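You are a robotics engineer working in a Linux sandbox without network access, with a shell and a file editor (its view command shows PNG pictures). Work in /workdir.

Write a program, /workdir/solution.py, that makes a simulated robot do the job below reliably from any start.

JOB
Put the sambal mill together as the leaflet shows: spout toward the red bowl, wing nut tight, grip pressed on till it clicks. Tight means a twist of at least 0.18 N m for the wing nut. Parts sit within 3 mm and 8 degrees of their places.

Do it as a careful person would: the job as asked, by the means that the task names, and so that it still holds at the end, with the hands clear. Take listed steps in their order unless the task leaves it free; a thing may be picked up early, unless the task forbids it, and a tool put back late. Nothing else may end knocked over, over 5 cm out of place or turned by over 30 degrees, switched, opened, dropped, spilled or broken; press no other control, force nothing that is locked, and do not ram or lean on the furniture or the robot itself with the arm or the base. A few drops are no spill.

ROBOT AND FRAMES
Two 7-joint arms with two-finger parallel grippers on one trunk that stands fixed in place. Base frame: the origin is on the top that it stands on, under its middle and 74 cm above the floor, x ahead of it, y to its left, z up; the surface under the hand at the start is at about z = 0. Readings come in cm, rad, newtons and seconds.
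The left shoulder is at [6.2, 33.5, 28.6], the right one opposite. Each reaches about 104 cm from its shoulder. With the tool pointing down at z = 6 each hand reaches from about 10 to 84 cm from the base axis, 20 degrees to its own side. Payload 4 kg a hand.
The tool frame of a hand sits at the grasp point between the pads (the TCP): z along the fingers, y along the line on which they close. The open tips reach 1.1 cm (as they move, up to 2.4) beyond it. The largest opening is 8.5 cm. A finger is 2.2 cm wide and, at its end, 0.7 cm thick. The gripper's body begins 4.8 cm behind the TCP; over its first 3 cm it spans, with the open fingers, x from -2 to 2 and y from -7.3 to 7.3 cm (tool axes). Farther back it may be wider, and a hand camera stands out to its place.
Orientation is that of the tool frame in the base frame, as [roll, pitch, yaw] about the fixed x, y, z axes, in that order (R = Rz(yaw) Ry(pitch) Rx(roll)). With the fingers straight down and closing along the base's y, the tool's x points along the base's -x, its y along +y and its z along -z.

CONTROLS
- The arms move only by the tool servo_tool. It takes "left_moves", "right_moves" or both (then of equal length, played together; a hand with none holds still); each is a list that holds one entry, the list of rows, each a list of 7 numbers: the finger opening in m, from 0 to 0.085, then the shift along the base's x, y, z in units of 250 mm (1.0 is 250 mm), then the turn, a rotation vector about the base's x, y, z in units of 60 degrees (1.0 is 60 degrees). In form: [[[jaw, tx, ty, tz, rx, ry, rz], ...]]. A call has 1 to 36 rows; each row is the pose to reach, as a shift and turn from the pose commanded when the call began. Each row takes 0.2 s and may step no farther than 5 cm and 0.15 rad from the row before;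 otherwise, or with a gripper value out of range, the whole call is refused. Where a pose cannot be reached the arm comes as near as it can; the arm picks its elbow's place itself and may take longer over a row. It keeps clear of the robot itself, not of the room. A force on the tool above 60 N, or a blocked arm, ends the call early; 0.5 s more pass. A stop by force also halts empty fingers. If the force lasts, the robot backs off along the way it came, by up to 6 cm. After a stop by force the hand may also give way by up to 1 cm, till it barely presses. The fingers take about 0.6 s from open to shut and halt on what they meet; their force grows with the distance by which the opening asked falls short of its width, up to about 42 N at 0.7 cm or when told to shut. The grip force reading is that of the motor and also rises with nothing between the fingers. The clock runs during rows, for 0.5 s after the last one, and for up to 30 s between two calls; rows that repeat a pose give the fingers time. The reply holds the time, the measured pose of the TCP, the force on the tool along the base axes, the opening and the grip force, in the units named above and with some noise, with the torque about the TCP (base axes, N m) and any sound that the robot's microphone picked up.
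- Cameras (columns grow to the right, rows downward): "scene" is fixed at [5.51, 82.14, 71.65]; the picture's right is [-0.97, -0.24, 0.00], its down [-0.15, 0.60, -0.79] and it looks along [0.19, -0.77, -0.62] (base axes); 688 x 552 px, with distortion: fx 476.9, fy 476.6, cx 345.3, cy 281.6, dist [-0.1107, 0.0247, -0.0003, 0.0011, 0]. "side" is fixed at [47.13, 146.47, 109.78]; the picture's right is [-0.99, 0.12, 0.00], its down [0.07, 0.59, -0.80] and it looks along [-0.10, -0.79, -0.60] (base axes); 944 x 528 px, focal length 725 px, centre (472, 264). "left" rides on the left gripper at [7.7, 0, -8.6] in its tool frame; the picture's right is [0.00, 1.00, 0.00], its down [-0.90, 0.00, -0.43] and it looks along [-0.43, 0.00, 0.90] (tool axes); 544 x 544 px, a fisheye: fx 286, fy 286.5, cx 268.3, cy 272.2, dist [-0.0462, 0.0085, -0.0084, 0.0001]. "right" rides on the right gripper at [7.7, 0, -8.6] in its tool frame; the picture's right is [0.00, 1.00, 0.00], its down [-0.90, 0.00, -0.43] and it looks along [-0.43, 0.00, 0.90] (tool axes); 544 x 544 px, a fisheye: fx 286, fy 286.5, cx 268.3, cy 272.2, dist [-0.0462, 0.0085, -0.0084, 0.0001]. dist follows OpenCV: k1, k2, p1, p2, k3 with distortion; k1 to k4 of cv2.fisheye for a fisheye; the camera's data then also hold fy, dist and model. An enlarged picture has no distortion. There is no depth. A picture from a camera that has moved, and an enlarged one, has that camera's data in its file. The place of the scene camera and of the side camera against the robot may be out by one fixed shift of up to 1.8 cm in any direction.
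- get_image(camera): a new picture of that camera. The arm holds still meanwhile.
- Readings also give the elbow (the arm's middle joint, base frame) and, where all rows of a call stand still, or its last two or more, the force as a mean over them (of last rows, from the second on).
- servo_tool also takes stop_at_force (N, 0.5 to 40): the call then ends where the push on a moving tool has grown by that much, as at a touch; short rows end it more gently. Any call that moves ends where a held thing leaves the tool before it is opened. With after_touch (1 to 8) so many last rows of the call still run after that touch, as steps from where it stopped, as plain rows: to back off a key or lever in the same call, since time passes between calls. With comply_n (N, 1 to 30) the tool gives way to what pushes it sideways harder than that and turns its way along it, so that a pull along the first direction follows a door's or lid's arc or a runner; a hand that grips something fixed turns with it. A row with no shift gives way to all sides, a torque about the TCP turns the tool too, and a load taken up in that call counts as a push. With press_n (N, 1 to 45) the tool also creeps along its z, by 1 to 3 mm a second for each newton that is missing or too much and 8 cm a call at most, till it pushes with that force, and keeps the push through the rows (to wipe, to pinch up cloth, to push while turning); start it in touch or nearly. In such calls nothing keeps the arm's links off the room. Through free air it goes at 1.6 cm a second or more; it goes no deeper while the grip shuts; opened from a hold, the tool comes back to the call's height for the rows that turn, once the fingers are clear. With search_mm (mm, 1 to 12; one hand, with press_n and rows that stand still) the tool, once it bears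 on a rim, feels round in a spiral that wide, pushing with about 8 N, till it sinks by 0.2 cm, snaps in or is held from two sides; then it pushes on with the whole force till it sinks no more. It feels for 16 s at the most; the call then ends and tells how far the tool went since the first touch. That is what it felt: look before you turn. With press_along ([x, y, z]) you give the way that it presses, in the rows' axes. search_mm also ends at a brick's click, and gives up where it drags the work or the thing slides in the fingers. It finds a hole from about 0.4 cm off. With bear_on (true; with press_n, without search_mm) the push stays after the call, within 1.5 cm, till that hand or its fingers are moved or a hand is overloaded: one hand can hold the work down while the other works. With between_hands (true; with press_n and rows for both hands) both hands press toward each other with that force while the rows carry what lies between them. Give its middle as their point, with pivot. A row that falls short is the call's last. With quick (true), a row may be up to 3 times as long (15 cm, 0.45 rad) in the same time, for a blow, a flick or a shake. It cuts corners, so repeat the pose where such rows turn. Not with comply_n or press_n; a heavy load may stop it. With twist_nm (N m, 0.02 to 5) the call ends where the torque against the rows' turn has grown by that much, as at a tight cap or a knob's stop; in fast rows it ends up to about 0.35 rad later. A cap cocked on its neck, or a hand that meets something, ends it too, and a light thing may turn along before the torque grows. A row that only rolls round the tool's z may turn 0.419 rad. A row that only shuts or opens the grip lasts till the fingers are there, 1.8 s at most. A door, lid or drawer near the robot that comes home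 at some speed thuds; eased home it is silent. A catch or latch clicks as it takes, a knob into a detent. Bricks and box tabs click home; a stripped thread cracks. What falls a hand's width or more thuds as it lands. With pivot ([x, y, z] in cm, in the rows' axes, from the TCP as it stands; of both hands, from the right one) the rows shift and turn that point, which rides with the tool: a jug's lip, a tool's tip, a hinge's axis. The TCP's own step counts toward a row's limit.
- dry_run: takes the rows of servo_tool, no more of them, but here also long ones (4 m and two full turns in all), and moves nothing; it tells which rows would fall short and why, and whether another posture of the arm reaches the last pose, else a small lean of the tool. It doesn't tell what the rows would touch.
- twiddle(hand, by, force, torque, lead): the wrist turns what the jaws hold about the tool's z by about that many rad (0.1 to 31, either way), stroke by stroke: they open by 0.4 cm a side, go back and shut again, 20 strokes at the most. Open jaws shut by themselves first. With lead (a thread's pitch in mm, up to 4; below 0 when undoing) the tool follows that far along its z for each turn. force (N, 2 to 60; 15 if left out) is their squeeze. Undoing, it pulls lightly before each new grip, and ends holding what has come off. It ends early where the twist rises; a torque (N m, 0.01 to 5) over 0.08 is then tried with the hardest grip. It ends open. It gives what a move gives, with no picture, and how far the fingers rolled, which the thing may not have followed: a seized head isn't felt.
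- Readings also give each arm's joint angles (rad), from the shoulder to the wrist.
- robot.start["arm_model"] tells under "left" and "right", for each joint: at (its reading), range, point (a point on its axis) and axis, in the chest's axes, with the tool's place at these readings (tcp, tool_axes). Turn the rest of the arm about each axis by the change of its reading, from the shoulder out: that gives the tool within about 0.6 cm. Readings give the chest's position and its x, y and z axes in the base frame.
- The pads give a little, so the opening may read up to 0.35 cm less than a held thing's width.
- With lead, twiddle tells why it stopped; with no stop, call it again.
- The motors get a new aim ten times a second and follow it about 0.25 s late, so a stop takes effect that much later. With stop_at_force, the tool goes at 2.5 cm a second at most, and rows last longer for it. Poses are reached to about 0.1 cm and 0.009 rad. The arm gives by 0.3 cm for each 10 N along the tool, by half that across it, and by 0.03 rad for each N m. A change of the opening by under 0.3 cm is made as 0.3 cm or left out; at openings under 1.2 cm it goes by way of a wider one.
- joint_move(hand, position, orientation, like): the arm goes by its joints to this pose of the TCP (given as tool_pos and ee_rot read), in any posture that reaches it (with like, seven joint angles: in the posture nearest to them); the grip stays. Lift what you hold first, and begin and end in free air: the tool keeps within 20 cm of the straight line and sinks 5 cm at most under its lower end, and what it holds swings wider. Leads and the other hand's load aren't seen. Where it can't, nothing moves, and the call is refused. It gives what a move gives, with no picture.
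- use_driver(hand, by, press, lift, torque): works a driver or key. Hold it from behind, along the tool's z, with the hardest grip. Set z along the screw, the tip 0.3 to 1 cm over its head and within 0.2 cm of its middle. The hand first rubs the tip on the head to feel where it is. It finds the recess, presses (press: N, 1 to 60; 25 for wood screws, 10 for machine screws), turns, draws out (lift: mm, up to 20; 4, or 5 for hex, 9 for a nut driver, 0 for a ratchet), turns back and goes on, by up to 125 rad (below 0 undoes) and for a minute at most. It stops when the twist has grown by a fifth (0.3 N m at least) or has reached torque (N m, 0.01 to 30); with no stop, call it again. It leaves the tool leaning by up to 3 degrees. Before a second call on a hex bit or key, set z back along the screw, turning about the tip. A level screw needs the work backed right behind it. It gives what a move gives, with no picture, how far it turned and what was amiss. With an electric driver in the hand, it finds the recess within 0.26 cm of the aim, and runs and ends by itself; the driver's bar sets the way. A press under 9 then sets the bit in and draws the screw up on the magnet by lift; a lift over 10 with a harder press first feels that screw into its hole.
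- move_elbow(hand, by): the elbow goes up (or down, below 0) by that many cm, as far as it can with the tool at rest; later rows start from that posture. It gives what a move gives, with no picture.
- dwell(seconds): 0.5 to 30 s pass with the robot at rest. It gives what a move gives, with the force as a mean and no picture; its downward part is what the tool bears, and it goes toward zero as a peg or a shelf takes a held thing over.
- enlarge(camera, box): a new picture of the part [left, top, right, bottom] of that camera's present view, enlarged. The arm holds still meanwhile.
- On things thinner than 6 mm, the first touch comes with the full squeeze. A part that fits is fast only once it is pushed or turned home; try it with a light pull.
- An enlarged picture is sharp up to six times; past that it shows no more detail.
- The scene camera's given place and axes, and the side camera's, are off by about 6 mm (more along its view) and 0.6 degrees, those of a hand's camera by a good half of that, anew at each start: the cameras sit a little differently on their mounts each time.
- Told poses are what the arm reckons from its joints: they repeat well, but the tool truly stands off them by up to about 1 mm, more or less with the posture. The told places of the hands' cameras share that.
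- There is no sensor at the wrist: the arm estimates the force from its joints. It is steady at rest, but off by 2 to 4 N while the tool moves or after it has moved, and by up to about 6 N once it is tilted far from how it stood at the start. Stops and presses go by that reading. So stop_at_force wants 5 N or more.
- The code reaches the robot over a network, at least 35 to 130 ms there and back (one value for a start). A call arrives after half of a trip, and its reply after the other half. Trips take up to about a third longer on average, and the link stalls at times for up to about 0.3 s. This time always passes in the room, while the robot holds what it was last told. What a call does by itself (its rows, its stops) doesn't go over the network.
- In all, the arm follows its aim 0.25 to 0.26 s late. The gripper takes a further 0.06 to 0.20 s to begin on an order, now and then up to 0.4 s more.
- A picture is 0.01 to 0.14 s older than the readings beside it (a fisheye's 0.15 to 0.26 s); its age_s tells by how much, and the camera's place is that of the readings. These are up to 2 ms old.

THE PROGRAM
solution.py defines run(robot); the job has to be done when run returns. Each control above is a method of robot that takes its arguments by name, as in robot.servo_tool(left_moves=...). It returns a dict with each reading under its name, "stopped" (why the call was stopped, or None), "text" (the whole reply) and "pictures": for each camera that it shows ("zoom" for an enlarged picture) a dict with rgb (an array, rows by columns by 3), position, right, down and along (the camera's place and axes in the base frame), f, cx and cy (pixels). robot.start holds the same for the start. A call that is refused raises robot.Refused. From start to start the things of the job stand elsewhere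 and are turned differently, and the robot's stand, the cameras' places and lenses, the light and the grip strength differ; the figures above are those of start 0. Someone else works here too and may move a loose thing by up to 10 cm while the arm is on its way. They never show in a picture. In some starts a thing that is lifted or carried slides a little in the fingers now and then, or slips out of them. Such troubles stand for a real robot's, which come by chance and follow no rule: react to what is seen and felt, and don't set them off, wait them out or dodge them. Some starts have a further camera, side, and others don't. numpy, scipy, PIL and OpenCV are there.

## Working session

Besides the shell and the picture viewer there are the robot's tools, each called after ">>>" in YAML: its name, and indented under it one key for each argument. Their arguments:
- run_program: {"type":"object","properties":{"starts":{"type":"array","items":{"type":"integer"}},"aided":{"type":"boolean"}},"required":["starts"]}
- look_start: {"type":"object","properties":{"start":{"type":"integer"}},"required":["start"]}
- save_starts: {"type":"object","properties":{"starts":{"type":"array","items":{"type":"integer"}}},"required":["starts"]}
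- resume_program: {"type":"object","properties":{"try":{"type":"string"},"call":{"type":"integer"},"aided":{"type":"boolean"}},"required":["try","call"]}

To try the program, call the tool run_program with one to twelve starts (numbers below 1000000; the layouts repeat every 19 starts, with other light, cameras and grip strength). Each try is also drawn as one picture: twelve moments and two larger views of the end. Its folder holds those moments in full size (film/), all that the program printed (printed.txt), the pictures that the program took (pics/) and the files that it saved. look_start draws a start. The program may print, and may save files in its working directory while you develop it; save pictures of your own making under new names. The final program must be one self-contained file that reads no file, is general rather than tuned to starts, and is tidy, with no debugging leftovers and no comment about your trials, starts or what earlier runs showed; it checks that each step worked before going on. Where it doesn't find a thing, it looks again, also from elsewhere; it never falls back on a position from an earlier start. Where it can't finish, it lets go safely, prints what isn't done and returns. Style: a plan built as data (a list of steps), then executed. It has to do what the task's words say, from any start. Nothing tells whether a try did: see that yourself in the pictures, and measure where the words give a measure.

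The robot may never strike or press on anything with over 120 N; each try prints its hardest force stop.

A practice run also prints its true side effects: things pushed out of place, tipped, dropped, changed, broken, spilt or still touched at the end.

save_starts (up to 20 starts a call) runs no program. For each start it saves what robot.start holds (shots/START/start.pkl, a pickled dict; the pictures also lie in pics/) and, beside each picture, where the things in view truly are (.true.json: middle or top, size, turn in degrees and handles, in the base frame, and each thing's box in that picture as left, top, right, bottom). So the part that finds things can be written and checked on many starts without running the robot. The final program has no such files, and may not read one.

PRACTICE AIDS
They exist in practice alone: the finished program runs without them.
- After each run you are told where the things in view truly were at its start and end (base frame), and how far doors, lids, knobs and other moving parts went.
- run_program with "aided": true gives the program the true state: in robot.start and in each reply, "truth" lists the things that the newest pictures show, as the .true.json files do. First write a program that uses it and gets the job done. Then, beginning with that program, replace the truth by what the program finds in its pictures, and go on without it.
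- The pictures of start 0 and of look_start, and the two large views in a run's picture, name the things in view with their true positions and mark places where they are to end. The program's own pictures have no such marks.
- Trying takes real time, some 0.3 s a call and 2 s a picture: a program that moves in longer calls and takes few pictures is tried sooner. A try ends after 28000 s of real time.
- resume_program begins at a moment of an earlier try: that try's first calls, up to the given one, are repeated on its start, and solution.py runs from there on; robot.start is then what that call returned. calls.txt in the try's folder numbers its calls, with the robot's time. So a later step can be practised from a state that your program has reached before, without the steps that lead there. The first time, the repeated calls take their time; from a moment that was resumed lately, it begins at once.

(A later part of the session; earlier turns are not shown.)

```bash
cd /workdir; cat src/50_views.py src/60_hand.py src/70_routes.py
```

```text
# ---------------------------------------------------------------- pictures

MOUNT = np.array([[0, -0.9026, -0.4305, 7.76], [1, 0, 0, 0], [0, -0.4305, 0.9026, -8.6], [0, 0, 0, 1]])


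class Lens:
    """A hand camera; fix is the correction to its told place, in its own axes."""

    def __init__(self, picture):
        self.data = {key: value for key, value in picture.items() if key != "rgb"}
        self.size = picture["rgb"].shape[1::-1]
        self.fix = np.eye(4)


def to_pixels(data, points):
    """Project points given in a camera's own axes."""
    x, y, z = np.moveaxis(points, -1, 0)
    if data.get("model") == "fisheye":
        off = np.maximum(np.hypot(x, y), 1e-9)
        angle = np.minimum(np.arctan2(off, z), 1.3)
        scale = angle * np.polyval(np.r_[data["dist"][::-1], 1], angle ** 2) / off
    else:
        scale = 1 / np.maximum(z, 1e-3)
    return np.stack([data["f"] * x * scale + data["cx"] - 0.5,
                     data.get("fy", data["f"]) * y * scale + data["cy"] - 0.5], -1)


def in_sight(eye, points, blockers):
    """Which points have none of the balls between them and the eye."""
    rays, centres = points - eye, blockers[:, :3] - eye
    nearest = unit(rays) @ centres.T
    depth = np.clip(nearest, 0, np.linalg.norm(rays, axis=1, keepdims=True) - 0.15)
    return ~np.any(np.sum(centres ** 2, axis=1) - 2 * depth * nearest + depth ** 2 < blockers[:, 3] ** 2, axis=1)


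class View:
    """One picture from a hand camera, with the balls that may stand in its way."""

    def __init__(self, picture, lens, opening, others=()):
        self.data, self.lens = picture, lens
        self.rgb = picture["rgb"].astype(np.float32)
        self.told = frame(picture["position"])
        self.told[:3, :3] = Rotation.from_matrix(
            np.array([picture["right"], picture["down"], picture["along"]]).T).as_matrix()
        self.tool = self.told @ inverse(MOUNT)
        own = np.vstack([finger_balls(opening), BODY_BALLS[:13]])
        self.blockers = np.vstack([carry(self.tool, own + (0, 0, 0, 0.06)), *others])
        self._slopes, self.plans = {}, {}

    @property
    def pose(self):
        return self.told @ self.lens.fix

    @property
    def eye(self):
        return self.pose[:3, 3]

    def project(self, points, fix=None):
        pose = self.pose if fix is None else self.pose @ fix
        return to_pixels(self.data, (points - pose[:3, 3]) @ pose[:3, :3])

    def pixel_size(self, point):
        """The length that one pixel covers at a point."""
        across = unit(np.cross(point - self.eye, self.pose[:3, 1]))
        return 0.1 / np.linalg.norm(self.project(point + 0.1 * across) - self.project(point))

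    def frames(self, pixels, border=3):
        inside = np.all((pixels > border) & (pixels < np.array(self.rgb.shape[1::-1]) - 1 - border), axis=-1)
        if self.data.get("model") == "fisheye":
            inside &= np.hypot(pixels[..., 0] - self.data["cx"], pixels[..., 1] - self.data["cy"]) < self.data["f"]
        return inside

    def shows(self, points):
        """Which points are in the picture and not behind the robot."""
        return self.frames(self.project(points)) & in_sight(self.eye, points, self.blockers)

    def slopes(self, blur):
        """Colour gradients along columns and rows, scaled to read as the height of a step."""
        blur = round(max(blur, 1.0) * 2) / 2
        if blur not in self._slopes:
            smooth = cv2.GaussianBlur(self.rgb, (0, 0), blur) * float(2.5 * np.hypot(blur, 1) / 8)
            self._slopes[blur] = cv2.Sobel(smooth, cv2.CV_32F, 1, 0), cv2.Sobel(smooth, cv2.CV_32F, 0, 1)
        return self._slopes[blur]


def sample(image, pixels):
    flat = pixels.reshape(-1, 2).astype(np.float32)
    pad = -len(flat) % 1024
    flat = np.vstack([flat, np.zeros((pad, 2), np.float32)]).reshape(-1, 1024, 2)
    values = cv2.remap(image, flat, None, cv2.INTER_LINEAR, borderMode=cv2.BORDER_REPLICATE)
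    values = values.reshape((-1,) + image.shape[2:])
    return values[:len(values) - pad].reshape(pixels.shape[:-1] + image.shape[2:])


# ---------------------------------------------------------------- fitting models to pictures

def visible_edges(shape, pose, view, step, screens=()):
    """The model's edge points that the view should show, and their normals in the picture."""
    eye = apply(inverse(pose), view.eye)
    points, directions = shape.edge_points(eye, step)
    keep = view.shows(apply(pose, points))
    points, directions = points[keep], directions[keep]
    keep = ~shape.hides(points, eye)
    for other, place in screens:
        home = inverse(place)
        keep &= ~other.hides(apply(home @ pose, points), apply(home, view.eye))
    points, directions = points[keep], directions[keep]
    tangents = view.project(apply(pose, points + 0.01 * directions)) - view.project(apply(pose, points))
    return points, unit(tangents)[:, ::-1] * (1, -1)


def edge_strength(view, pixels, normals, blur):
    """How clearly an edge runs through each pixel across the given normal, from 0 to 1."""
    across, down = (sample(image, pixels) for image in view.slopes(blur))
    facing = np.sum((across * normals[..., :1] + down * normals[..., 1:]) ** 2, axis=-1)
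    askew = np.sum((across * normals[..., 1:] - down * normals[..., :1]) ** 2, axis=-1)
    return facing / (facing + 6 * askew + 14.0 ** 2)


def search(shape, pose, views, reach, turns=(0.0,), steps=8, screens=(), plane=np.eye(3)):
    """Slide and turn the model in a plane (two axes and its normal); give the best pose and its mean edge strength."""
    ticks = np.linspace(-reach, reach, 2 * steps + 1)
    slides = np.array(grid(ticks, ticks, [0])) @ plane
    best = (0.0, pose)
    for turn in turns:
        turned = nudged(pose, np.r_[0, 0, 0, turn * plane[2]])
        total, count = np.zeros(len(slides)), 0
        for view in views:
            points, normals = visible_edges(shape, turned, view, max(0.25, reach / steps), screens)
            if len(points):
                points, normals = (column[::1 + len(column) // 160] for column in (points, normals))
                pixels = view.project(apply(turned, points) + slides[:, None])
                blur = 0.4 * reach / steps / view.pixel_size(pose[:3, 3])
                total += (edge_strength(view, pixels, normals, min(blur, 8)) * view.frames(pixels)).sum(axis=1)
                count += len(points)
        score = total.max() / max(count, 20)
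        if score > best[0]:
            best = (score, shifted(turned, slides[total.argmax()]))
    return best[1], best[0]


def edges_near(view, pixels, normals, reach):
    """For each point up to three edges along its normal: their offsets and weights."""
    offsets = np.arange(-reach - 1, reach + 2)
    tangents = normals[:, ::-1] * (1, -1)
    spots = (pixels[:, None, None] + normals[:, None, None] * offsets[:, None, None]
             + tangents[:, None, None] * np.array([-3, -1.5, 0, 1.5, 3])[:, None])
    across, down = (sample(image, spots).mean(axis=2) for image in view.slopes(1))
    height = np.linalg.norm(across * normals[:, None, :1] + down * normals[:, None, 1:], axis=-1)
    askew = np.linalg.norm(across * normals[:, None, 1:] - down * normals[:, None, :1], axis=-1)
    before, here, after = height[:, :-2], height[:, 1:-1], height[:, 2:]
    peak = (here >= before) & (here > after) & (here > 5) & (here > 2 * askew[:, 1:-1])
    place = offsets[1:-1] + 0.5 * (before - after) / np.minimum(before - 2 * here + after, -1e-6)
    order = np.argsort(-here * peak, axis=1)[:, :3]
    weight = peak * here ** 2 / (here ** 2 + 14.0 ** 2)
    return np.take_along_axis(place * peak, order, 1), np.take_along_axis(weight, order, 1)


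FLAT = (5, 5, 0, 0, 0, 0.5)
SURE = 0.55               # the support from which a fit is believed


@dataclass
class Fit:
    pose: np.ndarray
    support: float        # the share of the model's visible edges that the pictures bear out
    spread: np.ndarray    # the doubt left in each of the six degrees of freedom
    fixes: list           # for each camera, how it has to be moved in its own axes


def refine(shape, pose, views, doubt=FLAT, slack=0.25, screens=(), camera_doubt=(0,) * 6, anchor=None):
    """Fit the pose to the edges in the views.

    doubt is how far the pose may be off in x, y, z and the three turns (0 holds it fixed), and camera_doubt
    the same for each camera. An anchor, one of the screens, is taken to be in place and shows the cameras' errors.
    """
    lenses = list(dict.fromkeys(view.lens for view in views))
    doubts = np.r_[doubt, np.tile(camera_doubt, len(lenses))]
    free = np.flatnonzero(doubts)
    state = np.zeros(len(doubts))

    def matches(view, body, width):
        """For each visible edge point: how its pixel moves with the state, and the edges near it."""
        first = 6 + 6 * lenses.index(view.lens)

        def place(state):
            return nudged(pose, state[:6]) if body is shape else anchor[1]

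        def project(points, state):
            return view.project(apply(place(state), points), nudged(np.eye(4), state[first:first + 6]))

        size = view.pixel_size(nudged(pose, state[:6])[:3, 3])
        hiding = [screen for screen in [*screens, (shape, nudged(pose, state[:6]))] if screen[0] is not body]
        points, normals = visible_edges(body, place(state), view, max(0.08, 7 * size), hiding)
        if len(points) < 5:
            return None
        pixels, spread = project(points, state), max(width / size / 2, 0.022 / size, 1.0)
        slopes = [np.sum((project(points, state + 1e-4 * np.eye(len(state))[k]) - pixels) * normals, 1) / 1e-4 for k in free]
        return (np.array(slopes).T, *edges_near(view, pixels, normals, int(2 * spread) + 2),
                np.full((len(points), 1), spread), np.full((len(points), 1), body is shape))

    for width in slack * np.array([1, 0.4, 0.15, 0]):
        rows = [matches(view, body, width) for view in views for body in [shape] + ([anchor[0]] if anchor else [])]
        if not any(row and row[-1].any() for row in rows):
            return Fit(pose, 0.0, np.array(doubt), [np.eye(4)] * len(lenses))
        slopes, offsets, weights, spread, own = (np.vstack(column) for column in zip(*filter(None, rows)))
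        step = np.zeros(len(free))
        for shrink in (1, 1, 0.8, 0.8, 0.6, 0.6):
            misses = offsets - (slopes @ step)[:, None]
            noise = np.maximum(spread * shrink, 0.9)
            belief = weights * np.exp(-0.5 * (misses / noise) ** 2)
            belief = belief / (belief.sum(axis=1, keepdims=True) + 0.15) / noise ** 2
            normal = slopes.T @ (slopes * belief.sum(axis=1, keepdims=True)) + np.diag(doubts[free] ** -2)
            step = np.linalg.solve(normal, slopes.T @ (belief * offsets).sum(axis=1) - state[free] / doubts[free] ** 2)
        state[free] += step
    left = np.zeros(len(state))
    left[free] = np.sqrt(np.diag(np.linalg.inv(normal)))
    borne_out = np.any((np.abs(misses) < 1.8 * spread) & (weights > 0.15), axis=1)
    return Fit(nudged(pose, state[:6]), float(borne_out[own[:, 0]].mean()), left[:6],
               [nudged(np.eye(4), step) for step in state[6:].reshape(-1, 6)])


# ---------------------------------------------------------------- moving a hand

class Hand:
    """One arm with its gripper and camera."""

    def __init__(self, robot, side, readings):
        self.robot, self.side, self.readings = robot, side, readings
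        self.arm = Arm(robot.start, side)
        self.lens = Lens(robot.start["pictures"][side])
        self.jaw = OPEN
        self.aim = self.pose[:3, 3]
        self.stopped = None
        self.sounds = []
        self.other = None
        self.part = None          # what the fingers hold
        self.held = None          # its pose in the tool frame
        self.span = 0.0           # its width between the fingers
        self.doubtful = False     # whether it has to be put down and taken afresh

    def read(self, name):
        return np.array(self.readings[f"{self.side}_{name}"], float)

    @property
    def pose(self):
        roll, pitch, yaw = self.read("ee_rot")
        return frame(self.read("tool_pos"), yaw, pitch, roll)

    @property
    def joints(self):
        return self.read("joint angles")

    @property
    def width(self):
        return float(self.read("width"))

    @property
    def carried(self):
        """The balls that ride on the tool."""
        load = [carry(self.held, self.part.balls())] if self.part else []
        return np.vstack([hand_balls(self.width)] + load)

    @property
    def load(self):
        """The pose of the held part."""
        return self.pose @ self.held

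    @property
    def gripping(self):
        return self.part is not None and max(self.span - 0.5, 0.08) < self.width < self.span + 0.5

    def check_grip(self):
        if not self.gripping:
            raise Trouble(f"the {self.part.name} is not properly in the fingers")

    def call(self, control, **arguments):
        try:
            reply = getattr(self.robot, control)(**arguments)
        except self.robot.Refused as refusal:
            raise Trouble(f"the {self.side} arm refused: {refusal}") from None
        self.readings.update(reply)
        self.stopped = reply["stopped"]
        self.sounds += re.findall(r"heard: (.*)", reply["text"])
        return reply

    def play(self, steps, **options):
        """Run rows, each a shift (cm) and a turn (rad) from where the call begins."""
        rows = [[self.jaw / 100, *map(float, np.r_[step[:3] / 25, step[3:] / (60 * DEG)])] for step in steps]
        self.call("servo_tool", **{f"{self.side}_moves": [rows]}, **options)
        self.note_aim(None if "press_n" in options else self.aim + steps[-1][:3])

    def note_aim(self, aim):
        """Keep track of the commanded place; after a stop or a press it is where the tool stands."""
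        here = self.pose[:3, 3]
        self.aim = here if aim is None or self.stopped or np.linalg.norm(aim - here) > 0.25 else aim

    def shift(self, step, pace=3.0, **options):
        """Go straight by a shift and turn, at pace cm a row; tell whether the whole way was gone."""
        step = np.r_[step, np.zeros(6 - len(step))]
        count = int(np.ceil(max(np.linalg.norm(step[:3]) / pace, np.linalg.norm(step[3:]) / 0.12, 1)))
        for done in range(0, count, 36):
            self.play(np.arange(1, min(36, count - done) + 1)[:, None] * step / count, **options)
            if self.stopped:
                return False
        return True

    def go(self, goal, pace=3.0, **options):
        """Go straight to a pose, and make up once for a miss."""
        for _ in range(2):
            step = np.r_[goal[:3, 3] - self.aim, difference(self.pose, goal)[3:]]
            arrived = self.shift(step, pace, **options)
            miss = np.linalg.norm(goal[:3, 3] - self.pose[:3, 3])
            if miss < 0.14 or not arrived:
                break
            self.aim = self.pose[:3, 3]
        if miss > 0.4 or not arrived:
            raise Trouble(f"the {self.side} hand did not get to its place ({self.stopped or 'it fell short'})")

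    def set_jaw(self, opening):
        self.jaw = float(np.clip(opening, 0, OPEN))
        self.play(np.zeros((2, 6)))

    def swing(self, joints):
        """Go by the joints to a posture."""
        tool = self.arm.posture(joints)[2]
        self.call("joint_move", hand=self.side, position=[float(v) for v in tool[:3, 3]],
                  orientation=[float(v) for v in Rotation.from_matrix(tool[:3, :3]).as_euler("xyz")],
                  like=[float(v) for v in joints])
        self.note_aim(tool[:3, 3])

    def look(self, points=None):
        """The camera's whole view, or an enlarged one round the given points."""
        if points is None:
            picture = self.robot.get_image(camera=self.side)["pictures"][self.side]
        else:
            camera = self.pose @ MOUNT @ self.lens.fix
            pixels = to_pixels(self.lens.data, apply(inverse(camera), points))
            size = np.array(self.lens.size)
            half = np.clip(np.ptp(pixels, axis=0).max() / 2 + 4, size.min() / 12, size.min() / 2)
            middle = np.clip((pixels.min(axis=0) + pixels.max(axis=0)) / 2, half, size - half)
            window = [int(v) for v in np.r_[middle - half, middle + half]]
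            picture = self.robot.enlarge(camera=self.side, box=window)["pictures"]["zoom"]
        return self.view(picture)

    def view(self, picture):
        return View(picture, self.lens, self.width, [self.blockers])

    @property
    def blockers(self):
        """The parts of the robot, other than this gripper, that may stand before its camera."""
        return np.vstack([self.other.arm.balls(self.other.joints, self.other.width),
                          self.arm.balls(self.joints, self.width)[:16], TRUNK_BALLS])


# ---------------------------------------------------------------- routes through free air

JOINT_WEIGHTS = np.array([1, 1.5, 1, 1, 0.5, 0.5, 0.25])
DICE = np.random.default_rng(0)


def leg_is_free(arm, start, goal, carried, obstacles):
    """Whether a straight joint move keeps its distance, and stays as near the direct line as the robot demands."""
    joints = along(start, goal, 3 + int(np.abs((goal - start) * (1, 1, 1, 1, 0.6, 0.6, 0.3)).max() / 0.03))
    path = arm.posture(joints)[2][:, :3, 3]
    if rod_distance(path, path[0], path[-1]).max() > 17 or path[:, 2].min() < path[[0, -1], 2].min() - 4:
        return False
    room = arm.clearance(joints, carried, obstacles)
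    near_ends = np.min([room[k] + 0.3 * np.linalg.norm(path - path[k], axis=1) for k in (0, -1)], axis=0)
    return np.all(room > np.maximum(min(2.8, room[0], room[-1]), np.minimum(near_ends, 0.8)) - 0.3)


def find_route(arm, start, goal, carried, obstacles, extra=0, refused=()):
    """Postures to pass through, the goal last, with straight joint moves between them; none if there is no way.

    So many extra postures are drawn at random, and the refused moves are left out.
    """
    stops = [start, goal]
    for joints in (start, goal):
        tool = arm.posture(joints)[2]
        outward = unit((tool[:3, 3] - arm.shoulder) * (1, 1, 0))
        stops += [arm.joints(shifted(tool, out * outward + rise * UP))
                  for rise in (0, 7, 15, 25, 35) for out in (0, 9, -10, -20)]
    for share in (0, 0.25, 0.5, 0.75, 1):
        between = start + share * (goal - start)
        for lift, bend in ((0.1, 1.3), (0.1, 1.7), (0.4, 1.0), (0.4, 1.5), (-0.15, 1.6), (-0.35, 1.7), (-0.2, 2.1)):
            stops.append(np.array([between[0], lift, 0, bend, 0, min(np.pi - lift - bend, 1.9), between[6]]))
    drawn = np.array(stops)[DICE.integers(len(stops), size=extra)] + DICE.normal(0, 0.15, (extra, 7)) / JOINT_WEIGHTS
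    stops = np.vstack([stops, drawn])
    room, tools = arm.clearance(stops, carried, obstacles), arm.posture(stops)[2]
    upright = tools[:, 2, 2] < max(tools[:2, 2, 2].max(), -0.5) + 0.1
    usable = (np.arange(len(stops)) < 2) | (room > 1.5) & (arm.slack(stops) > 0.03) & upright
    stops = stops[usable]
    cost = 0.3 + np.linalg.norm((stops[:, None] - stops) * JOINT_WEIGHTS, axis=-1) ** (2 if extra else 1)
    for move in refused:
        cost[np.ix_(*(np.abs(stops - end).max(axis=1) < 0.05 for end in move))] = np.inf
    checked = set()
    while len(checked) < 200 + 2 * extra:
        lengths, previous = csgraph.dijkstra(cost, indices=0, return_predecessors=True)
        if not np.isfinite(lengths[1]):
            break
        path = [1]
        while path[0] != 0:
            path.insert(0, previous[path[0]])
        for a, b in zip(path, path[1:]):
            if (a, b) not in checked:
                checked.add((a, b))
                if not leg_is_free(arm, stops[a], stops[b], carried, obstacles):
                    cost[a, b] = np.inf
                    break
        else:
            return [*stops[path[1:-1]], goal]
    return []


def rate_moves(arm, tools, carried, close, others):
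    """Judge straight moves, each a row of tool poses: give the first joints and a merit, above 0 if it can be done.

    The hand may come close to some obstacles; it should keep away from the others.
    """
    best, merit = np.zeros((len(tools), 7)), np.zeros(len(tools))
    if np.all((tools[..., 2, :3] @ carried[:, :3].T + tools[..., 2, 3:] - carried[:, 3]).min(axis=(1, 2)) < 0):
        return best, merit
    for swivel in (0, 0.3, -0.3, 0.65, -0.65):
        joints = arm.joints(tools, swivel)
        miss = np.linalg.norm(arm.posture(joints)[2][..., :3, 3] - tools[..., :3, 3], axis=-1).max(axis=1)
        jump = np.abs(np.diff(joints, axis=1, prepend=joints[:, :1])).max(axis=(1, 2))
        slack = arm.slack(joints).min(axis=1)
        worth = np.flatnonzero((miss < 0.05) & (jump < 1.0) & (slack > 0.07) & (merit < 2.6 - abs(swivel)))
        if not len(worth):
            continue
        touch, room = (arm.clearance(joints[worth], carried, group).min(axis=1) for group in (close, others))
        score = 1 + np.minimum(room / 2.5, 1) + np.minimum(slack[worth] / 0.35, 1) - abs(swivel)
        better = (touch > 0.05) & (room > 0.3) & (score > merit[worth])
        best[worth[better]], merit[worth[better]] = joints[worth[better], 0], score[better]
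    return best, merit


def viewpoints(target, azimuths, elevations, distances, aims=(0, 15, -15)):
    """Tool poses from which the camera looks at the target, off its axis by one of the aims."""
    poses = []
    for azimuth, elevation, distance, aim in itertools.product(azimuths, elevations, distances, aims):
        tool = pointing_down((0, 0, 0), azimuth, (64.5 - elevation + aim) * DEG)
        eye = target + distance * frame(yaw=azimuth, pitch=-elevation * DEG)[:3, 0]
        poses.append(shifted(tool, eye - (tool @ MOUNT)[:3, 3]))
    return np.array(poses)
```

```bash
cd /workdir; cat src/75_survey.py src/80_cell.py src/82_find.py
```

```text
# ---------------------------------------------------------------- finding things on the table

CELL = 0.5
FLOOR_PLAN = np.stack(np.meshgrid(np.arange(-45, 85, CELL), np.arange(-80, 90, CELL), 0.0, indexing="ij"), -1)[:, :, 0]
NEAR_ROBOT = np.linalg.norm(FLOOR_PLAN - (15, 0, 0), axis=-1) < 42


def lay_out(view, height, table):
    """Lay the view over the floor plan at some height: give the pixels, where it shows them, and their colours."""
    if height not in view.plans:
        points = FLOOR_PLAN + height * UP
        pixels = view.project(points).astype(np.float32)
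        shown = view.frames(pixels) & (np.linalg.norm(points - view.eye, axis=-1) < 2.2 * (view.eye[2] - height))
        shown[shown] = in_sight(view.eye, points[shown], view.blockers)
        logs = np.log(cv2.GaussianBlur(view.rgb, (0, 0), 1.2) + 6)
        detail = cv2.GaussianBlur(np.abs(logs[..., 1] - cv2.GaussianBlur(logs[..., 1], (0, 0), 2)), (0, 0), 2)
        colours = sample(np.dstack([logs[..., ::2] - logs[..., 1:2], detail]), pixels)
        if np.any(shown & table):
            colours -= np.median(colours[shown & table], axis=0)
        view.plans[height] = pixels, shown, colours
    return view.plans[height]


def silhouettes(view, places):
    """A mask of the picture that covers the things at these places."""
    mask = np.zeros(view.rgb.shape[:2], np.uint8)
    for thing, pose in places.items():
        for solid in thing.shape.solids + thing.shape.plain:
            points = apply(pose, solid.edges(apply(inverse(pose), view.eye), 1.5)[:, 0])
            cv2.fillConvexPoly(mask, cv2.convexHull(view.project(points).astype(np.int32)), 255)
    return cv2.dilate(mask, np.ones((7, 7), np.uint8))


def colour_votes(views, thing, table, places):
    """For each point of the floor plan: how many views show the thing's colour, and how many show anything unknown."""
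    votes = np.zeros((2,) + table.shape, int)
    for view in views:
        pixels, shown, colours = lay_out(view, thing.level, table)
        shown = shown & (sample(silhouettes(view, places), pixels) == 0)
        alike = [(low < colours[..., k]) & (colours[..., k] < high) for k, (low, high) in enumerate(thing.colour)]
        votes += [shown & np.all(alike, axis=0), shown]
    return votes


def patches(views, thing, table, zone, places):
    """The points of each patch in a zone of the table that has the thing's colour, those of the likeliest size first."""
    hits, seen = colour_votes(views, thing, table, places)
    labels, count = ndimage.label(ndimage.binary_dilation(table & (hits > 0.55 * seen)))
    expected = np.prod(np.ptp(thing.outline(), axis=0)[:2] + CELL) / CELL ** 2
    found = []
    for patch in (labels == k + 1 for k in range(count)):
        if patch.sum() > 0.25 * expected and np.any(patch & zone):
            points = FLOOR_PLAN[patch]
            odd = np.abs(np.log([len(points) / expected, np.ptp(points, axis=0).max() / CELL / np.sqrt(expected)])).sum()
            found.append((odd - np.log(hits[patch].max()), points))
    return [patch for _, patch in sorted(found, key=lambda one: one[0])]


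def match(thing, rests, reach, views, screens, plane=np.eye(3)):
    """Fit the thing near one of the poses in which it may rest, turned any way about the vertical."""
    found = []
    for rest in rests:
        points = apply(rest, thing.outline())
        middle = (points.min(axis=0) + points.max(axis=0)) / 2
        tipped = rest[2, 2] < 0.99
        period = 2 * np.pi if tipped else thing.period
        turns = np.linspace(0, period, 1 + int(period * np.ptp(points, axis=0)[:2].max() / 1.3), endpoint=False)
        for turn in turns:
            pose = frame(middle, turn) @ shifted(rest, -middle)
            found.append((*search(thing.shape, pose, views, reach, steps=int(np.clip(reach / 0.3, 4, 14)),
                                  screens=screens, plane=plane), period))
    free = np.abs(plane[:2]).max(axis=0)
    fits = [refine(thing.shape, pose, views, np.r_[free, 0, 0, 0.2 * bool(period)], 0.5, screens)
            for pose, _, period in sorted(found, key=lambda one: one[1])[-4:]]
    return max(fits, key=lambda fit: fit.support)


def densest(share, size):
    """The middle of the square of that size that is filled best, and how well it is."""
    filled = cv2.GaussianBlur(cv2.blur(share.astype(np.float32), (int(size / CELL) | 1,) * 2), (0, 0), 2)
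    return FLOOR_PLAN[np.unravel_index(filled.argmax(), filled.shape)], filled.max()


def find_mill(views):
    """The pose of the mill, turned toward the bowl beside it, or None."""
    (green, seen), (red, _) = (colour_votes(views, thing, NEAR_ROBOT, {}) for thing in (MILL, BOWL))
    mill, green = densest(green / np.maximum(seen, 1), 12)
    bowl, red = densest(red / np.maximum(seen, 1) * (np.linalg.norm(FLOOR_PLAN - mill, axis=-1) < 24), 8)
    if min(green, red) < 0.4:
        return None
    guess = frame(mill, np.arctan2(*(bowl - mill)[1::-1]) - np.pi / 2)
    guess = search(MILL.shape, guess, views, 3.0, np.arange(-30, 31, 5) * DEG)[0]
    return refine(MILL.shape, guess, views, slack=0.8).pose


def find_leaflet(views, mill):
    """The leaflet stands somewhere behind the mill and faces it."""
    found = [search(LEAFLET.shape, mill @ frame((20, y, 0)), views, 8, np.arange(-24, 25, 3) * DEG, 10)
             for y in (-16, 0, 16)]
    return refine(LEAFLET.shape, max(found, key=lambda one: one[1])[0], views, slack=1.2).pose


def table_round(mill, margin=0.0):
    """Which points of the floor plan are on the table that the mill is bolted to, and so far from its edge."""
    return box(mill, (-37, -62, -99), (45, 62, 99))(FLOOR_PLAN) < -margin


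def room_round(mill, leaflet):
    """The walls behind and beside the table, and the sheet of the leaflet."""
    return [wall(apply(mill, (45, 0, 0)), -mill[:3, 0]), wall(apply(mill, (0, -79, 0)), mill[:3, 1]),
            box(leaflet @ frame(pitch=29.5 * DEG), (-0.3, -21.5, -2), (4, 21.5, 31)),
            box(leaflet, (10, -21.5, 0), (20, 21.5, 18))]


# ---------------------------------------------------------------- the two hands and what they know

TABLE = wall(np.zeros(3), UP)
LENS_DOUBT = (0.3, 0.3, 0.3, 0.006, 0.006, 0.006)


class Cell:
    """The robot's hands, and where everything round them is."""

    def __init__(self, robot):
        self.robot = robot
        readings = dict(robot.start)
        self.hands = [Hand(robot, side, readings) for side in ("left", "right")]
        self.hands[0].other, self.hands[1].other = self.hands[::-1]
        self.fixtures = list(TRUNK)
        self.places = {}
        self.mounted = [MILL]
        self.last_seen = {}
        self.searching = False    # whether things may stand on the table that are not among the places
        self.failed = []          # (hand, joints) from which a pick or a look came to nothing
        self.twist = 0.0          # what the wing nut has been found to bear

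    def posts(self):
        """The feet of the spindle and of the crank's pin."""
        return [self.places[MILL][:3, 3]] + ([apply(self.places[CRANK], CRANK_PIN)] if CRANK in self.mounted else [])

    def on_post(self, place):
        """Whether a part at this place is on or over a post."""
        return bool(place[2, 3] > 4 and any(np.linalg.norm(place[:2, 3] - post[:2]) < 3 for post in self.posts()))

    def lose(self, part, place=None):
        self.last_seen[part] = self.places.pop(part, place)
        self.mounted = [thing for thing in self.mounted if thing is not part]

    def shunned(self, hand, joints):
        """How near these postures are to those from which something came to nothing."""
        return sum(np.exp(-np.sum((joints - old) ** 2, axis=1)) for other, old in self.failed if other is hand)

    def obstacles(self, things, without=()):
        return [obstacle for thing in things if thing in self.places and thing not in without
                for obstacle in thing.obstacles(self.places[thing])]

    def surroundings(self, without=()):
        return self.fixtures + [padded(TABLE, 9.5)] * self.searching + self.obstacles(self.places, without)

    def screens(self, thing):
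        """The shapes that may hide the thing's edges."""
        found = [(other.shape, pose) for other, pose in self.places.items() if other is not thing
                 and (thing not in self.places or np.linalg.norm(pose[:2, 3] - self.places[thing][:2, 3]) < 16)]
        return found + [(hand.part.shape, hand.load) for hand in self.hands if hand.part not in (None, thing)]

    def travel(self, hand, joints):
        """Take a hand through free air to a posture."""
        if np.abs(joints - hand.joints).max() < 0.01:
            return
        obstacles = [TABLE] + self.surroundings() + hand.other.arm.obstacles(hand.other.joints)
        refused = []
        for attempt, extra in enumerate((0, 120, 120, 300) + (120, 300) * 4):
            if attempt > 3 + len(refused):
                break
            for posture in find_route(hand.arm, hand.joints, joints, hand.carried, obstacles, extra, refused):
                try:
                    hand.swing(posture)
                except Trouble:
                    refused.append((hand.joints, posture))
                    break
                if hand.stopped:
                    raise Trouble(f"the {hand.side} arm was stopped: {hand.stopped}")
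                if posture is joints:
                    return
        raise NoWay(f"the {hand.side} arm has no free way")

    def park(self, hand):
        """Take a hand high up and to its own side."""
        side = np.sign(hand.arm.shoulder[1])
        tools = np.array([[frame(hand.arm.shoulder, side * turn * DEG) @ pointing_down((out, 0, 14), 0)]
                          for turn in (25, 0, 50, 75, -15, 100) for out in (32, 24)])
        joints, merit = rate_moves(hand.arm, tools, hand.carried, [TABLE], [padded(o, 4) for o in self.surroundings()])
        if not merit.any():
            raise NoWay(f"the {hand.side} arm has no room to wait in")
        self.travel(hand, joints[np.argmax((merit > 0) * (merit + 3 - np.arange(len(merit)) * 0.15))])

    def make_room(self, hand):
        """Get the other hand out of this one's way."""
        try:
            self.park(hand.other)
        except NoWay:
            self.park(hand)
            self.park(hand.other)

    def take_view(self, hand, tools, merits, avoid=()):
        """Go to the best of some viewpoints that can be reached."""
        obstacles = self.surroundings() + hand.other.arm.obstacles(hand.other.joints) + list(avoid)
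        order = np.argsort(-merits)
        for first in range(0, len(order), 60):
            some = order[first:first + 60]
            joints, merit = rate_moves(hand.arm, tools[some, None], hand.carried, [padded(TABLE, 4)],
                                       [padded(obstacle, 2) for obstacle in obstacles])
            effort = np.linalg.norm((joints - hand.joints) * JOINT_WEIGHTS, axis=1)
            for k in np.argsort(0.3 * effort + 4 * self.shunned(hand, joints) - merit - merits[some] - 99 * (merit > 0))[:4]:
                if merit[k] > 0:
                    try:
                        self.travel(hand, joints[k])
                    except NoWay:
                        continue
                    hand.call("dwell", seconds=0.5)
                    return
        raise NoWay(f"the {hand.side} camera finds no place to look from")

    def calibrate(self, hand):
        """Find where the camera truly sits on the hand, from three views of the mill; give the whole views."""
        mill, close, wide = self.places[MILL], [], []
        towards = np.arctan2(*(mill[1::-1, 3] - hand.arm.shoulder[1::-1]))
        for turn, elevation in ((-100, 50), (0, 75), (100, 50)):
            turns = np.array([0, 15, -15, 30, -30, 50, -50])
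            tools = viewpoints(apply(mill, (0, 0, 9)), towards + (turn + turns) * DEG,
                               (elevation, elevation + 12), (27, 34), [0])
            self.take_view(hand, tools, -0.1 * np.arange(len(tools)))
            close.append(hand.look(apply(mill, MILL.outline())))
            wide.append(hand.look())
        mill = search(MILL.shape, mill, close, 2.0, np.arange(-6, 7, 3) * DEG)[0]
        for slack in (1.2, 0.6, 0.3):
            fit = refine(MILL.shape, mill, close, slack=slack, camera_doubt=LENS_DOUBT)
            mill, hand.lens.fix = fit.pose, hand.lens.fix @ fit.fixes[0]
        if fit.support < 0.55:
            hand.lens.fix = np.eye(4)
            raise Trouble("the mill base does not look as it should")
        self.places[MILL] = mill
        return wide

    def free_hands(self, target):
        return sorted((hand for hand in self.hands if not hand.part), key=lambda hand: np.linalg.norm(hand.arm.shoulder - target))

    def shares_seen(self, points, tools, blockers):
        """For each tool pose, the share of the points that its camera would show."""
        blockers = np.vstack([blockers] + [carry(place, thing.balls()) for thing, place in self.places.items()
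                                           if thing.bulk and np.linalg.norm(place[:2, 3] - points.mean(axis=0)[:2]) > 5])
        cameras = tools @ MOUNT
        rays = unit(points - cameras[:, None, :3, 3]) @ cameras[:, :3, :3]
        clear = [in_sight(camera[:3, 3], points, blockers) for camera in cameras]
        return np.mean((rays[..., 2] > 0.7) & (rays[..., 1] < 0.15) & clear, axis=1)

    def camera_over(self, points, anew=False):
        """A hand whose camera looks down on the points, moved there if need be; None if there is no such place."""
        points, target = points[::1 + len(points) // 150], points.mean(axis=0)
        for hand in [] if anew else self.free_hands(target):
            ray = (hand.pose @ MOUNT)[:3, 3] - target
            if np.linalg.norm(ray) < min(55, 1.35 * ray[2]) and self.shares_seen(points, hand.pose[None], hand.blockers) > 0.97:
                return hand
        return self.aim_camera(points, viewpoints(target, AROUND[::2], (85, 65, 50), (40, 50), [0]), 1)

    def aim_camera(self, points, tools, steepness):
        """Take a free hand to the tool pose that shows the points best; give that hand, or None."""
        for hand in self.free_hands(points.mean(axis=0)):
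            try:
                self.make_room(hand)
                seen = self.shares_seen(points, tools, np.vstack([hand.blockers[:-len(TRUNK_BALLS) - 9], TRUNK_BALLS]))
                self.take_view(hand, tools, 8 * seen - steepness * (tools @ MOUNT)[:, 2, 2])
                return hand
            except NoWay:
                continue
        return None


# ---------------------------------------------------------------- looking for things

def loose_parts(cell):
    return [part for part in PARTS if part not in cell.mounted + [hand.part for hand in cell.hands]]


def screens_near(cell, spot, without):
    return [(thing.shape, place) for thing, place in cell.places.items()
            if thing not in without and np.linalg.norm(place[:2, 3] - spot[:2]) < 22]


def read_board(cell, view):
    """See which of the small rings are on the peg board, be it on a peg or beside one; a bare peg is as blue as the board."""
    board = cell.places[PEG_BOARD]
    screens = [(PEG_BOARD.shape, board)]

    def blueness(points):
        red, _, blue = np.median(sample(view.rgb, view.project(points)), axis=0) + 6
        return np.log(blue / red)

    bare = blueness(apply(board, grid((-0.6, 0, 0.6), (-1.5, 0, 1.5), [0.7])))
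    for ring in (part for part in loose_parts(cell) if part in (SPACER, WASHER)):
        for rests, reach in ((PEGS, 0.4), ([(-3, 0, 0.7), (3, 0, 0.7)], 3.0)):
            fit = match(ring, [board @ frame(rest) for rest in rests], reach, [view], screens)
            if fit.support > SURE and blueness(apply(fit.pose, ring.outline()[8:] * (0.7, 0.7, 1))) < bare - 0.2:
                cell.places[ring] = fit.pose
                break


def fit_again(thing, pose, views, screens):
    """Fit a thing that may have fallen to several views; it may also lean on something."""
    fit = match(thing, [pose], 1.5, views, screens)
    propped = refine(thing.shape, fit.pose, views, (0.4, 0.4, 0.4, 0.1, 0.1, 0.1), 1.0, screens)
    return propped if propped.support > fit.support + 0.12 else fit


def identify(cell, wanted, patch, fallen):
    """Take an enlarged picture of a patch, and note which thing it is, if any; the grey parts are told apart by shape.

    What may have fallen over has to be borne out by a second picture.
    """
    spot, extent = patch.mean(axis=0), np.ptp(patch, axis=0).max()
    stray = 0.5 * np.ptp(wanted.outline(), axis=0).max() * fallen
    corners = spot + np.array(grid((-1, 1), (-1, 1), [0])) * (0.5 * extent + max(stray, 2.5))
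    hand = cell.camera_over(patch + wanted.level * UP)
    if not hand:
        return
    views = [hand.look(np.vstack([corners, corners + wanted.outline()[:, 2].max() * UP]))]
    rivals = [part for part in loose_parts(cell) if part.colour is GREY and wanted.colour in (GREY, SPECK)]
    things = list(dict.fromkeys([wanted] + rivals))
    screens, found = screens_near(cell, spot, things), []
    for thing in things:
        reach = np.clip(0.5 * extent - 0.25 * np.ptp(thing.outline(), axis=0)[:2].min(), max(stray, 2), 6)
        for tip in [(0, 0), *thing.falls] if fallen and thing is wanted else [(0, 0)]:
            fit = match(thing, [shifted(thing.resting(*tip), spot)], reach, views, screens)
            if fit.support > 0.42 and views[0].shows(apply(fit.pose, thing.outline())).mean() > 0.6:
                found.append((thing, fit))
    if fallen and found:
        points = np.vstack([apply(fit.pose, thing.outline() * 1.2) for thing, fit in found])
        hand = cell.aim_camera(points, viewpoints(points.mean(axis=0), AROUND, (38, 50), (26, 34), [0]), -1)
        views += [hand.look(points)] if hand else []
        found = [(thing, fit_again(thing, fit.pose, views, screens)) for thing, fit in found]

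    def explained(one):
        thing, fit = one
        return (fit.support - 0.45) * sum(len(visible_edges(thing.shape, fit.pose, view, 0.1, screens)[0]) for view in views)

    thing, fit = max((one for one in found if one[1].support > SURE), key=explained, default=(None, None))
    if thing:
        cell.places[thing] = fit.pose
    if thing is PEG_BOARD:
        read_board(cell, views[0])


def hunt(cell, things, views, zones, fallen=False):
    """Look for things in the views, and then from new places over one zone of the table after the other."""
    table = table_round(cell.places[MILL], 1.5)
    for obstacle in cell.fixtures + cell.obstacles([LEAFLET]) + [hand.arm.column for hand in cell.hands]:
        table &= obstacle(FLOOR_PLAN + UP) > 0.5
    tried = []
    for zone in zones:
        unseen = zone & table
        while True:
            for thing in things:
                for _ in range(4):
                    fresh = [] if thing in cell.places else [
                        patch for patch in patches(views, thing, table, zone, cell.places) if not any(
                            other is thing and np.linalg.norm(patch.mean(axis=0) - spot) < 1.5 for other, spot in tried)]
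                    if not fresh:
                        break
                    tried.append((thing, fresh[0].mean(axis=0)))
                    identify(cell, thing, fresh[0], fallen)
            if all(thing in cell.places for thing in things):
                return
            unseen &= colour_votes(views, NUT, table, cell.places)[1] < 2
            target, share = densest(unseen, 20)
            if share < 0.08:
                break
            away = np.linalg.norm(FLOOR_PLAN - target, axis=-1)
            hand = cell.camera_over(FLOOR_PLAN[unseen & (away < 22)], anew=True)
            views += [hand.look()] if hand else []
            unseen &= away > 12


def survey(cell, _):
    """Find the mill and the room round it, calibrate the cameras on it, and find everything on the table."""
    views = []
    for turn in (0, 0.35, -0.7, 0.35):
        for hand in cell.hands:
            hand.shift((0, 0, 3 * abs(turn), 0, 0.5 * turn, turn))
            views.append(hand.look())
        mill = find_mill(views)
        if mill is not None:
            break
    else:
        raise Trouble("the mill and the red bowl are nowhere to be seen")
    cell.places = {MILL: mill, LEAFLET: find_leaflet(views, mill)}
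    cell.fixtures, cell.searching = TRUNK + room_round(mill, cell.places[LEAFLET]), True
    for hand in cell.hands:
        cell.make_room(hand)
        views += cell.calibrate(hand)
    hunt(cell, [*TUBS, BOWL, PEG_BOARD, CRANK, GRIP, PAN, HOPPER, UPPER_BURR, LOWER_BURR, NUT, SPACER, WASHER], views, [True])
    cell.searching = False


def look_on_post(cell, part, place):
    """See whether a part that was lost over a post has come to rest on it."""
    post = min(cell.posts(), key=lambda post: np.linalg.norm(post[:2] - place[:2, 3]))
    rests = [frame(post + height * UP) for height in ((2,) if post[2] > 1 else (7, 11, 15, 19))]
    points = np.vstack([apply(rest, part.outline()) for rest in rests])
    for hand in cell.hands:
        cell.make_room(hand)
        tools = viewpoints(points.mean(axis=0), AROUND, (35, 50), (34, 44), [0])
        cell.take_view(hand, tools, np.zeros(len(tools)))
        fit = match(part, rests, 2.0, [hand.look(points)], cell.screens(part), np.array([UP, 0 * UP, UP]))
        if fit.support > SURE:
            cell.places[part] = fit.pose
            return


def find(cell, part):
    """Make sure that a part's place is known, unless it is in a hand."""
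    if part in cell.places or any(hand.part is part for hand in cell.hands):
        return
    last = cell.last_seen.get(part, cell.places[MILL])
    away = np.linalg.norm(FLOOR_PLAN[..., :2] - last[:2, 3], axis=-1)
    cell.searching = True
    try:
        if cell.on_post(last):
            look_on_post(cell, part, last)
        things = [part]
        if part in (SPACER, WASHER):
            things.insert(0, PEG_BOARD)
            cell.lose(PEG_BOARD)
        if part not in cell.places:
            hand = cell.camera_over(FLOOR_PLAN[away < 12], anew=True)
            hunt(cell, things, [hand.look()] if hand else [], [away < 15, away < 35, True], fallen=True)
        if part not in cell.places and not cell.on_post(last):
            look_on_post(cell, part, last)
    finally:
        cell.searching = False
    if part not in cell.places:
        raise Trouble(f"the {part.name} is nowhere to be seen")
```

```bash
cd /workdir; cat src/85_moves.py src/95_plan.py
```

```text
# ---------------------------------------------------------------- picking parts up and putting them down

BACK_OFF = 9.0
SPARE, LOOSE = 1.5, 0.8       # how much wider than the part the jaws open, to take it and to leave it
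TOUCH = 7.0                   # the force that counts as meeting something


@dataclass
class Transfer:
    """A way to take a part from where it is to a goal."""
    hand: Hand
    hold: Hold
    start: np.ndarray     # the joints just short of the part


def backed(tools, distance):
    return tools @ frame((0, 0, -distance))


def rate_puts(cell, hand, part, hold, goals, rise, onto, swing=0.0):
    """Judge coming down on each goal from rise above, turning by swing there, and backing off."""
    tools = goals @ hold.tool
    path = [shifted(tools, rise * UP), shifted(tools, rise / 2 * UP), tools, backed(tools, BACK_OFF)]
    path += [goals @ frame(yaw=turn) @ hold.tool for turn in np.linspace(0, swing, 1 + int(np.ceil(abs(swing) / 0.7)))[1:]]
    return rate_moves(hand.arm, np.stack(path, 1), hand_balls(hold.width + LOOSE), [TABLE] + cell.obstacles(onto, [part]),
                      cell.surroundings([part] + onto) + [hand.other.arm.column])


def can_put(cell, hand, goals, rise, swing):
    """Whether the held part can be put on the mill at one of the goals."""
    hold = Hold(inverse(hand.held), hand.span, 0)
    return rate_puts(cell, hand, hand.part, hold, goals, rise, cell.mounted, swing)[1].any()


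def plan_transfer(cell, part, choices, goals, rise, onto, swing=0.0):
    """The best hand and hold to take the part to one of the goals, or None."""
    place = cell.places[part]
    under = [PEG_BOARD] * (part in (SPACER, WASHER)) + cell.mounted * cell.on_post(place)
    best = (0.0, None)
    for hand, width in itertools.product(cell.hands, sorted({hold.width for hold in choices})):
        some = [hold for hold in choices if hold.width == width]
        tools = place @ np.array([hold.tool for hold in some])
        picks = np.stack([backed(tools, BACK_OFF), backed(tools, BACK_OFF / 2), tools, shifted(tools, BACK_OFF * UP)], 1)
        starts, merit = rate_moves(hand.arm, picks, hand_balls(width + SPARE), [TABLE] + cell.obstacles(under, [part]),
                                   cell.surroundings([part] + under) + [hand.other.arm.column])
        merit = (merit > 0) * (merit + 6 - [hold.cost for hold in some] - 1.5 * np.minimum(cell.shunned(hand, starts), 2))
        for k in np.argsort(-merit):
            if merit[k] <= 0 or merit[k] + 3 <= best[0] + 0.15:
                break
            end = rate_puts(cell, hand, part, some[k], goals, rise, onto, swing)[1].max(initial=0)
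            if end > 0 and merit[k] + end > best[0]:
                best = (merit[k] + end, Transfer(hand, some[k], starts[k]))
    return best[1]


def sight(cell, hand, part):
    """Measure where a loose part stands, and make sure that it is still there."""
    place, screens = cell.places[part], cell.screens(part)
    can_turn = bool(part.period or place[2, 2] < 0.99)
    view = hand.look(np.vstack([apply(shifted(place, by), part.outline()) for by in ((1, 1, 0), (-1, -1, 0))]))
    fit = refine(part.shape, place, [view], (1, 1, 0.03, 0, 0, 0.2 * can_turn), 0.6, screens)
    if fit.support < 0.5:
        cell.lose(part)
        raise Trouble(f"the {part.name} is no longer where it was")
    cell.places[part] = shifted(fit.pose, (place[2, 3] - fit.pose[2, 3]) * UP)


def grasp(cell, part, transfer):
    """Close in on the part, looking again on the way, and shut the fingers on it."""
    hand, hold = transfer.hand, transfer.hold
    cell.make_room(hand)
    hand.set_jaw(hold.width + SPARE)
    cell.failed.append((hand, transfer.start))
    cell.travel(hand, transfer.start)
    hand.call("dwell", seconds=0.5)
    for back in (5.5, 2.5, 0.0):
        sight(cell, hand, part)
        hand.go(backed(cell.places[part] @ hold.tool, back), 0.4, stop_at_force=TOUCH + 2)
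    sight(cell, hand, part)
    hand.set_jaw(hold.width - 1.0)
    hand.part, hand.held, hand.span, hand.doubtful = part, inverse(hand.pose) @ cell.places.pop(part), hold.width, False
    hand.check_grip()
    cell.failed.pop()
    return hand


def pick_up(cell, part, transfer):
    lift(cell, grasp(cell, part, transfer))
    return transfer.hand


def lift(cell, hand):
    """Raise the held part off the table, or off the post that it is on."""
    threaded = cell.on_post(hand.load)
    rise = SPINDLE_TOP + 3 - hand.load[2, 3] if threaded else BACK_OFF
    if threaded:
        done = hand.shift(max(rise, 0) * UP, 0.4, stop_at_force=20)
    else:
        done = hand.shift(2.0 * UP, 0.5) and hand.shift((rise - 2.0) * UP, 2.0)
    hand.check_grip()
    if not done:
        raise Trouble(f"the {hand.part.name} did not come up: {hand.stopped}")


def lower(hand, height, pace=0.2):
    """Lower the held part to a height or until it meets something; give the height that it has then."""
    hand.shift((height - hand.load[2, 3]) * UP, pace, stop_at_force=TOUCH)
    hand.check_grip()
    return hand.load[2, 3]


def let_go(cell, hand, place):
    """Open the fingers and back away from the part, which stays at place."""
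    part, hand.part = hand.part, None
    cell.places[part] = place
    hand.set_jaw(hand.span + LOOSE)
    back_away(hand)


def back_away(hand):
    hand.shift(-BACK_OFF * hand.pose[:3, 2], 1.5)


def hover(cell, hand, goals, rise, onto, swing=0.0):
    """Carry the held part to rise above the best of the goals; give that goal."""
    joints, merit = rate_puts(cell, hand, hand.part, Hold(inverse(hand.held), hand.span, 0), goals, rise, onto, swing)
    if not merit.any():
        raise Trouble(f"the {hand.part.name} cannot be put there as it is held")
    cell.travel(hand, joints[merit.argmax()])
    hand.check_grip()
    return goals[merit.argmax()]


def free_spots(cell, part, near, rests):
    """Poses for the part, resting in the given ways, on clear and easily reached places of the table."""
    spots = FLOOR_PLAN[::8, ::8][table_round(cell.places[MILL], 12)[::8, ::8]]
    reach = np.array([np.linalg.norm(spots[:, :2] - hand.arm.shoulder[:2], axis=1) for hand in cell.hands])
    spots = spots[(reach.min(axis=0) > 14) & np.any((reach > 31) & (reach < 58), axis=0)]
    room = np.min([obstacle(spots + z * UP) for obstacle in cell.surroundings([part]) for z in (1, 8)], axis=0)
    room -= max(np.linalg.norm(apply(rest, part.outline())[:, :2], axis=1).max() for rest in rests)
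    order = np.argsort(np.linalg.norm(spots - near, axis=1) - 8 * np.minimum(room, 8))
    return np.reshape([frame(spots[k], yaw) @ rest for k in order[room[order] > 2][:6] for yaw in AROUND[::2] for rest in rests],
                      (-1, 4, 4))


def ways_to_rest(part, pose):
    """Groups of ways to leave a part on the table, the best first: upright, about to fall upright, on its side, as it is."""
    tilt = tilt_of(pose) / DEG
    groups = [[shifted(part.resting(*tip), gap * UP) for tip in sorted({(turn, 0), (-turn, 0), (0, turn), (0, -turn)})]
              for turn, gap in ((0, 0), (0, 0.9), (20, 0), (31, 0), (38, 0), (20, 0.9), (31, 0.9), (38, 0.9))
              if turn < max(tilt - 40, 1)]
    sideways = [(way * pitch, roll) for pitch, roll in part.falls for way in (1, -1) if pitch < 180]
    return groups + [[part.resting(*tip) for tip in group] for group in (sideways, part.falls) if tilt > 45]


def set_down(cell, hand, goals):
    """Put the held part on the table, at one of the goals."""
    part, goal = hand.part, hover(cell, hand, goals, 5.0, [])
    lower(hand, goal[2, 3] + 2.5, 0.5)
    if lower(hand, goal[2, 3] - 0.15, 0.15) > goal[2, 3] + 2.4:
        raise Trouble(f"the {part.name} met something above the table")
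    let_go(cell, hand, goal)
    if hand.doubtful or tilt_of(goal) > 0.1 or goal[2, 3] > 0.1:
        cell.lose(part)


def put_aside(cell, hand):
    """Put the held part down wherever that can be done."""
    cell.make_room(hand)
    hold = Hold(inverse(hand.held), hand.span, 0)
    for rests in ways_to_rest(hand.part, frame(pitch=np.pi)):
        spots = free_spots(cell, hand.part, hand.load[:3, 3], rests)
        if rate_puts(cell, hand, hand.part, hold, spots, 5.0, [])[1].any():
            return set_down(cell, hand, spots)
    raise Trouble(f"there is no place to put the {hand.part.name} down")


def stage(cell, part):
    """Move a part to where it is easier to take; one that has fallen over is set upright, or nearer to that."""
    place = cell.places[part]
    fallen = bool(tilt_of(place) > 45 * DEG)
    choices = [*part.holds, *part.spare_holds, *level_holds(part, place) * fallen]
    for rests in ways_to_rest(part, place):
        spots = free_spots(cell, part, place[:3, 3], rests)
        transfer = plan_transfer(cell, part, choices, spots, 5.0, [])
        if transfer:
            hand = pick_up(cell, part, transfer)
            hand.doubtful = fallen
            return set_down(cell, hand, spots)
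    raise Trouble(f"neither hand can get at the {part.name}")


def take(cell, part, goals, rise, swing=0.0):
    """Get the part into a hand so that it can be put at one of the goals, by way of the table if need be."""
    for hand in cell.hands:
        if hand.part is part:
            if not hand.doubtful and can_put(cell, hand, goals, rise, swing):
                return hand
            put_aside(cell, hand)
    for _ in range(5):
        find(cell, part)
        transfer = plan_transfer(cell, part, part.holds, goals, rise, cell.mounted, swing)
        if transfer:
            return pick_up(cell, part, transfer)
        stage(cell, part)
    raise Trouble(f"the {part.name} cannot be taken in a way that suits the mill")


# ---------------------------------------------------------------- the job

@dataclass
class Step:
    what: str
    action: object
    seat: Seat = None


NUT_SEAT = Seat(NUT, frame(19.46 * UP), swing=-205 * DEG)
GRIP_SEAT = Seat(GRIP, frame(CRANK_PIN + UP), base=CRANK, post=CRANK, top=3.0, drop=0.8)
PLAN = [
    Step("mill and parts found", survey),
    Step("pan on the boss, spout toward the bowl", slide_on, Seat(PAN, frame(5.5 * UP, 90 * DEG))),
    Step("lower burr on the boss", slide_on, Seat(LOWER_BURR, frame(5.86 * UP), swing=70 * DEG)),
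    Step("brass spacer in the lower burr", slide_on, Seat(SPACER, frame(8.56 * UP), drop=0.8)),
    Step("upper burr on the spacer", slide_on, Seat(UPPER_BURR, frame(9.16 * UP, 90 * DEG))),
    Step("hopper on the upper burr", slide_on, Seat(HOPPER, frame(10.76 * UP))),
    Step("crank on the upper burr's hexagon", slide_on, Seat(CRANK, frame(7.8 * UP, 180 * DEG), base=UPPER_BURR)),
    Step("nylon washer on the crank", slide_on, Seat(WASHER, frame(18.56 * UP))),
    Step("wing nut started on the thread", start_nut, NUT_SEAT),
    Step("wing nut tight", tighten_nut, NUT_SEAT),
    Step("grip on the crank's pin", slide_on, GRIP_SEAT),
    Step("grip pressed home", press_grip, GRIP_SEAT),
]
TRIES = 7


def recover(cell):
    """Get both hands into free air after a step went wrong."""
    for hand in cell.hands:
        if hand.part in cell.mounted:
            let_go(cell, hand, hand.load)
        elif hand.gripping:
            if hand.load[2, 3] < 5 or cell.on_post(hand.load):
                lift(cell, hand)
        else:
            if hand.part:
                cell.lose(hand.part, hand.load)
                hand.part = None
                hand.set_jaw(hand.span + LOOSE)
            if hand.pose[2, 3] < 12:
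                back_away(hand)


def clear_hands(cell):
    """Put down whatever is still held, and take the hands away."""
    for hand in sorted(cell.hands, key=lambda hand: hand.part is None):
        try:
            recover(cell)
            if hand.part:
                put_aside(cell, hand)
            cell.park(hand)
        except Trouble as trouble:
            print(f"Clearing the {hand.side} hand: {trouble}")


def run(robot):
    cell = Cell(robot)
    number, failures, troubled = 0, [0] * len(PLAN), False
    while number < len(PLAN) and failures[number] < TRIES:
        step = PLAN[number]
        try:
            if troubled:
                recover(cell)
            step.action(cell, step.seat)
            number, troubled = number + 1, False
            cell.failed.clear()
        except Trouble as trouble:
            print(f"{step.what}: {trouble}")
            failures[number], troubled = failures[number] + 1, True
            cell.failed += [(hand, hand.joints) for hand in cell.hands]
            number = min([number] + [k for k, earlier in enumerate(PLAN) if earlier.seat and earlier.seat.part not in cell.mounted])
    clear_hands(cell)
    print("Not done: " + "; ".join(step.what for step in PLAN[number:]) if number < len(PLAN) else "The mill is assembled.")
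```

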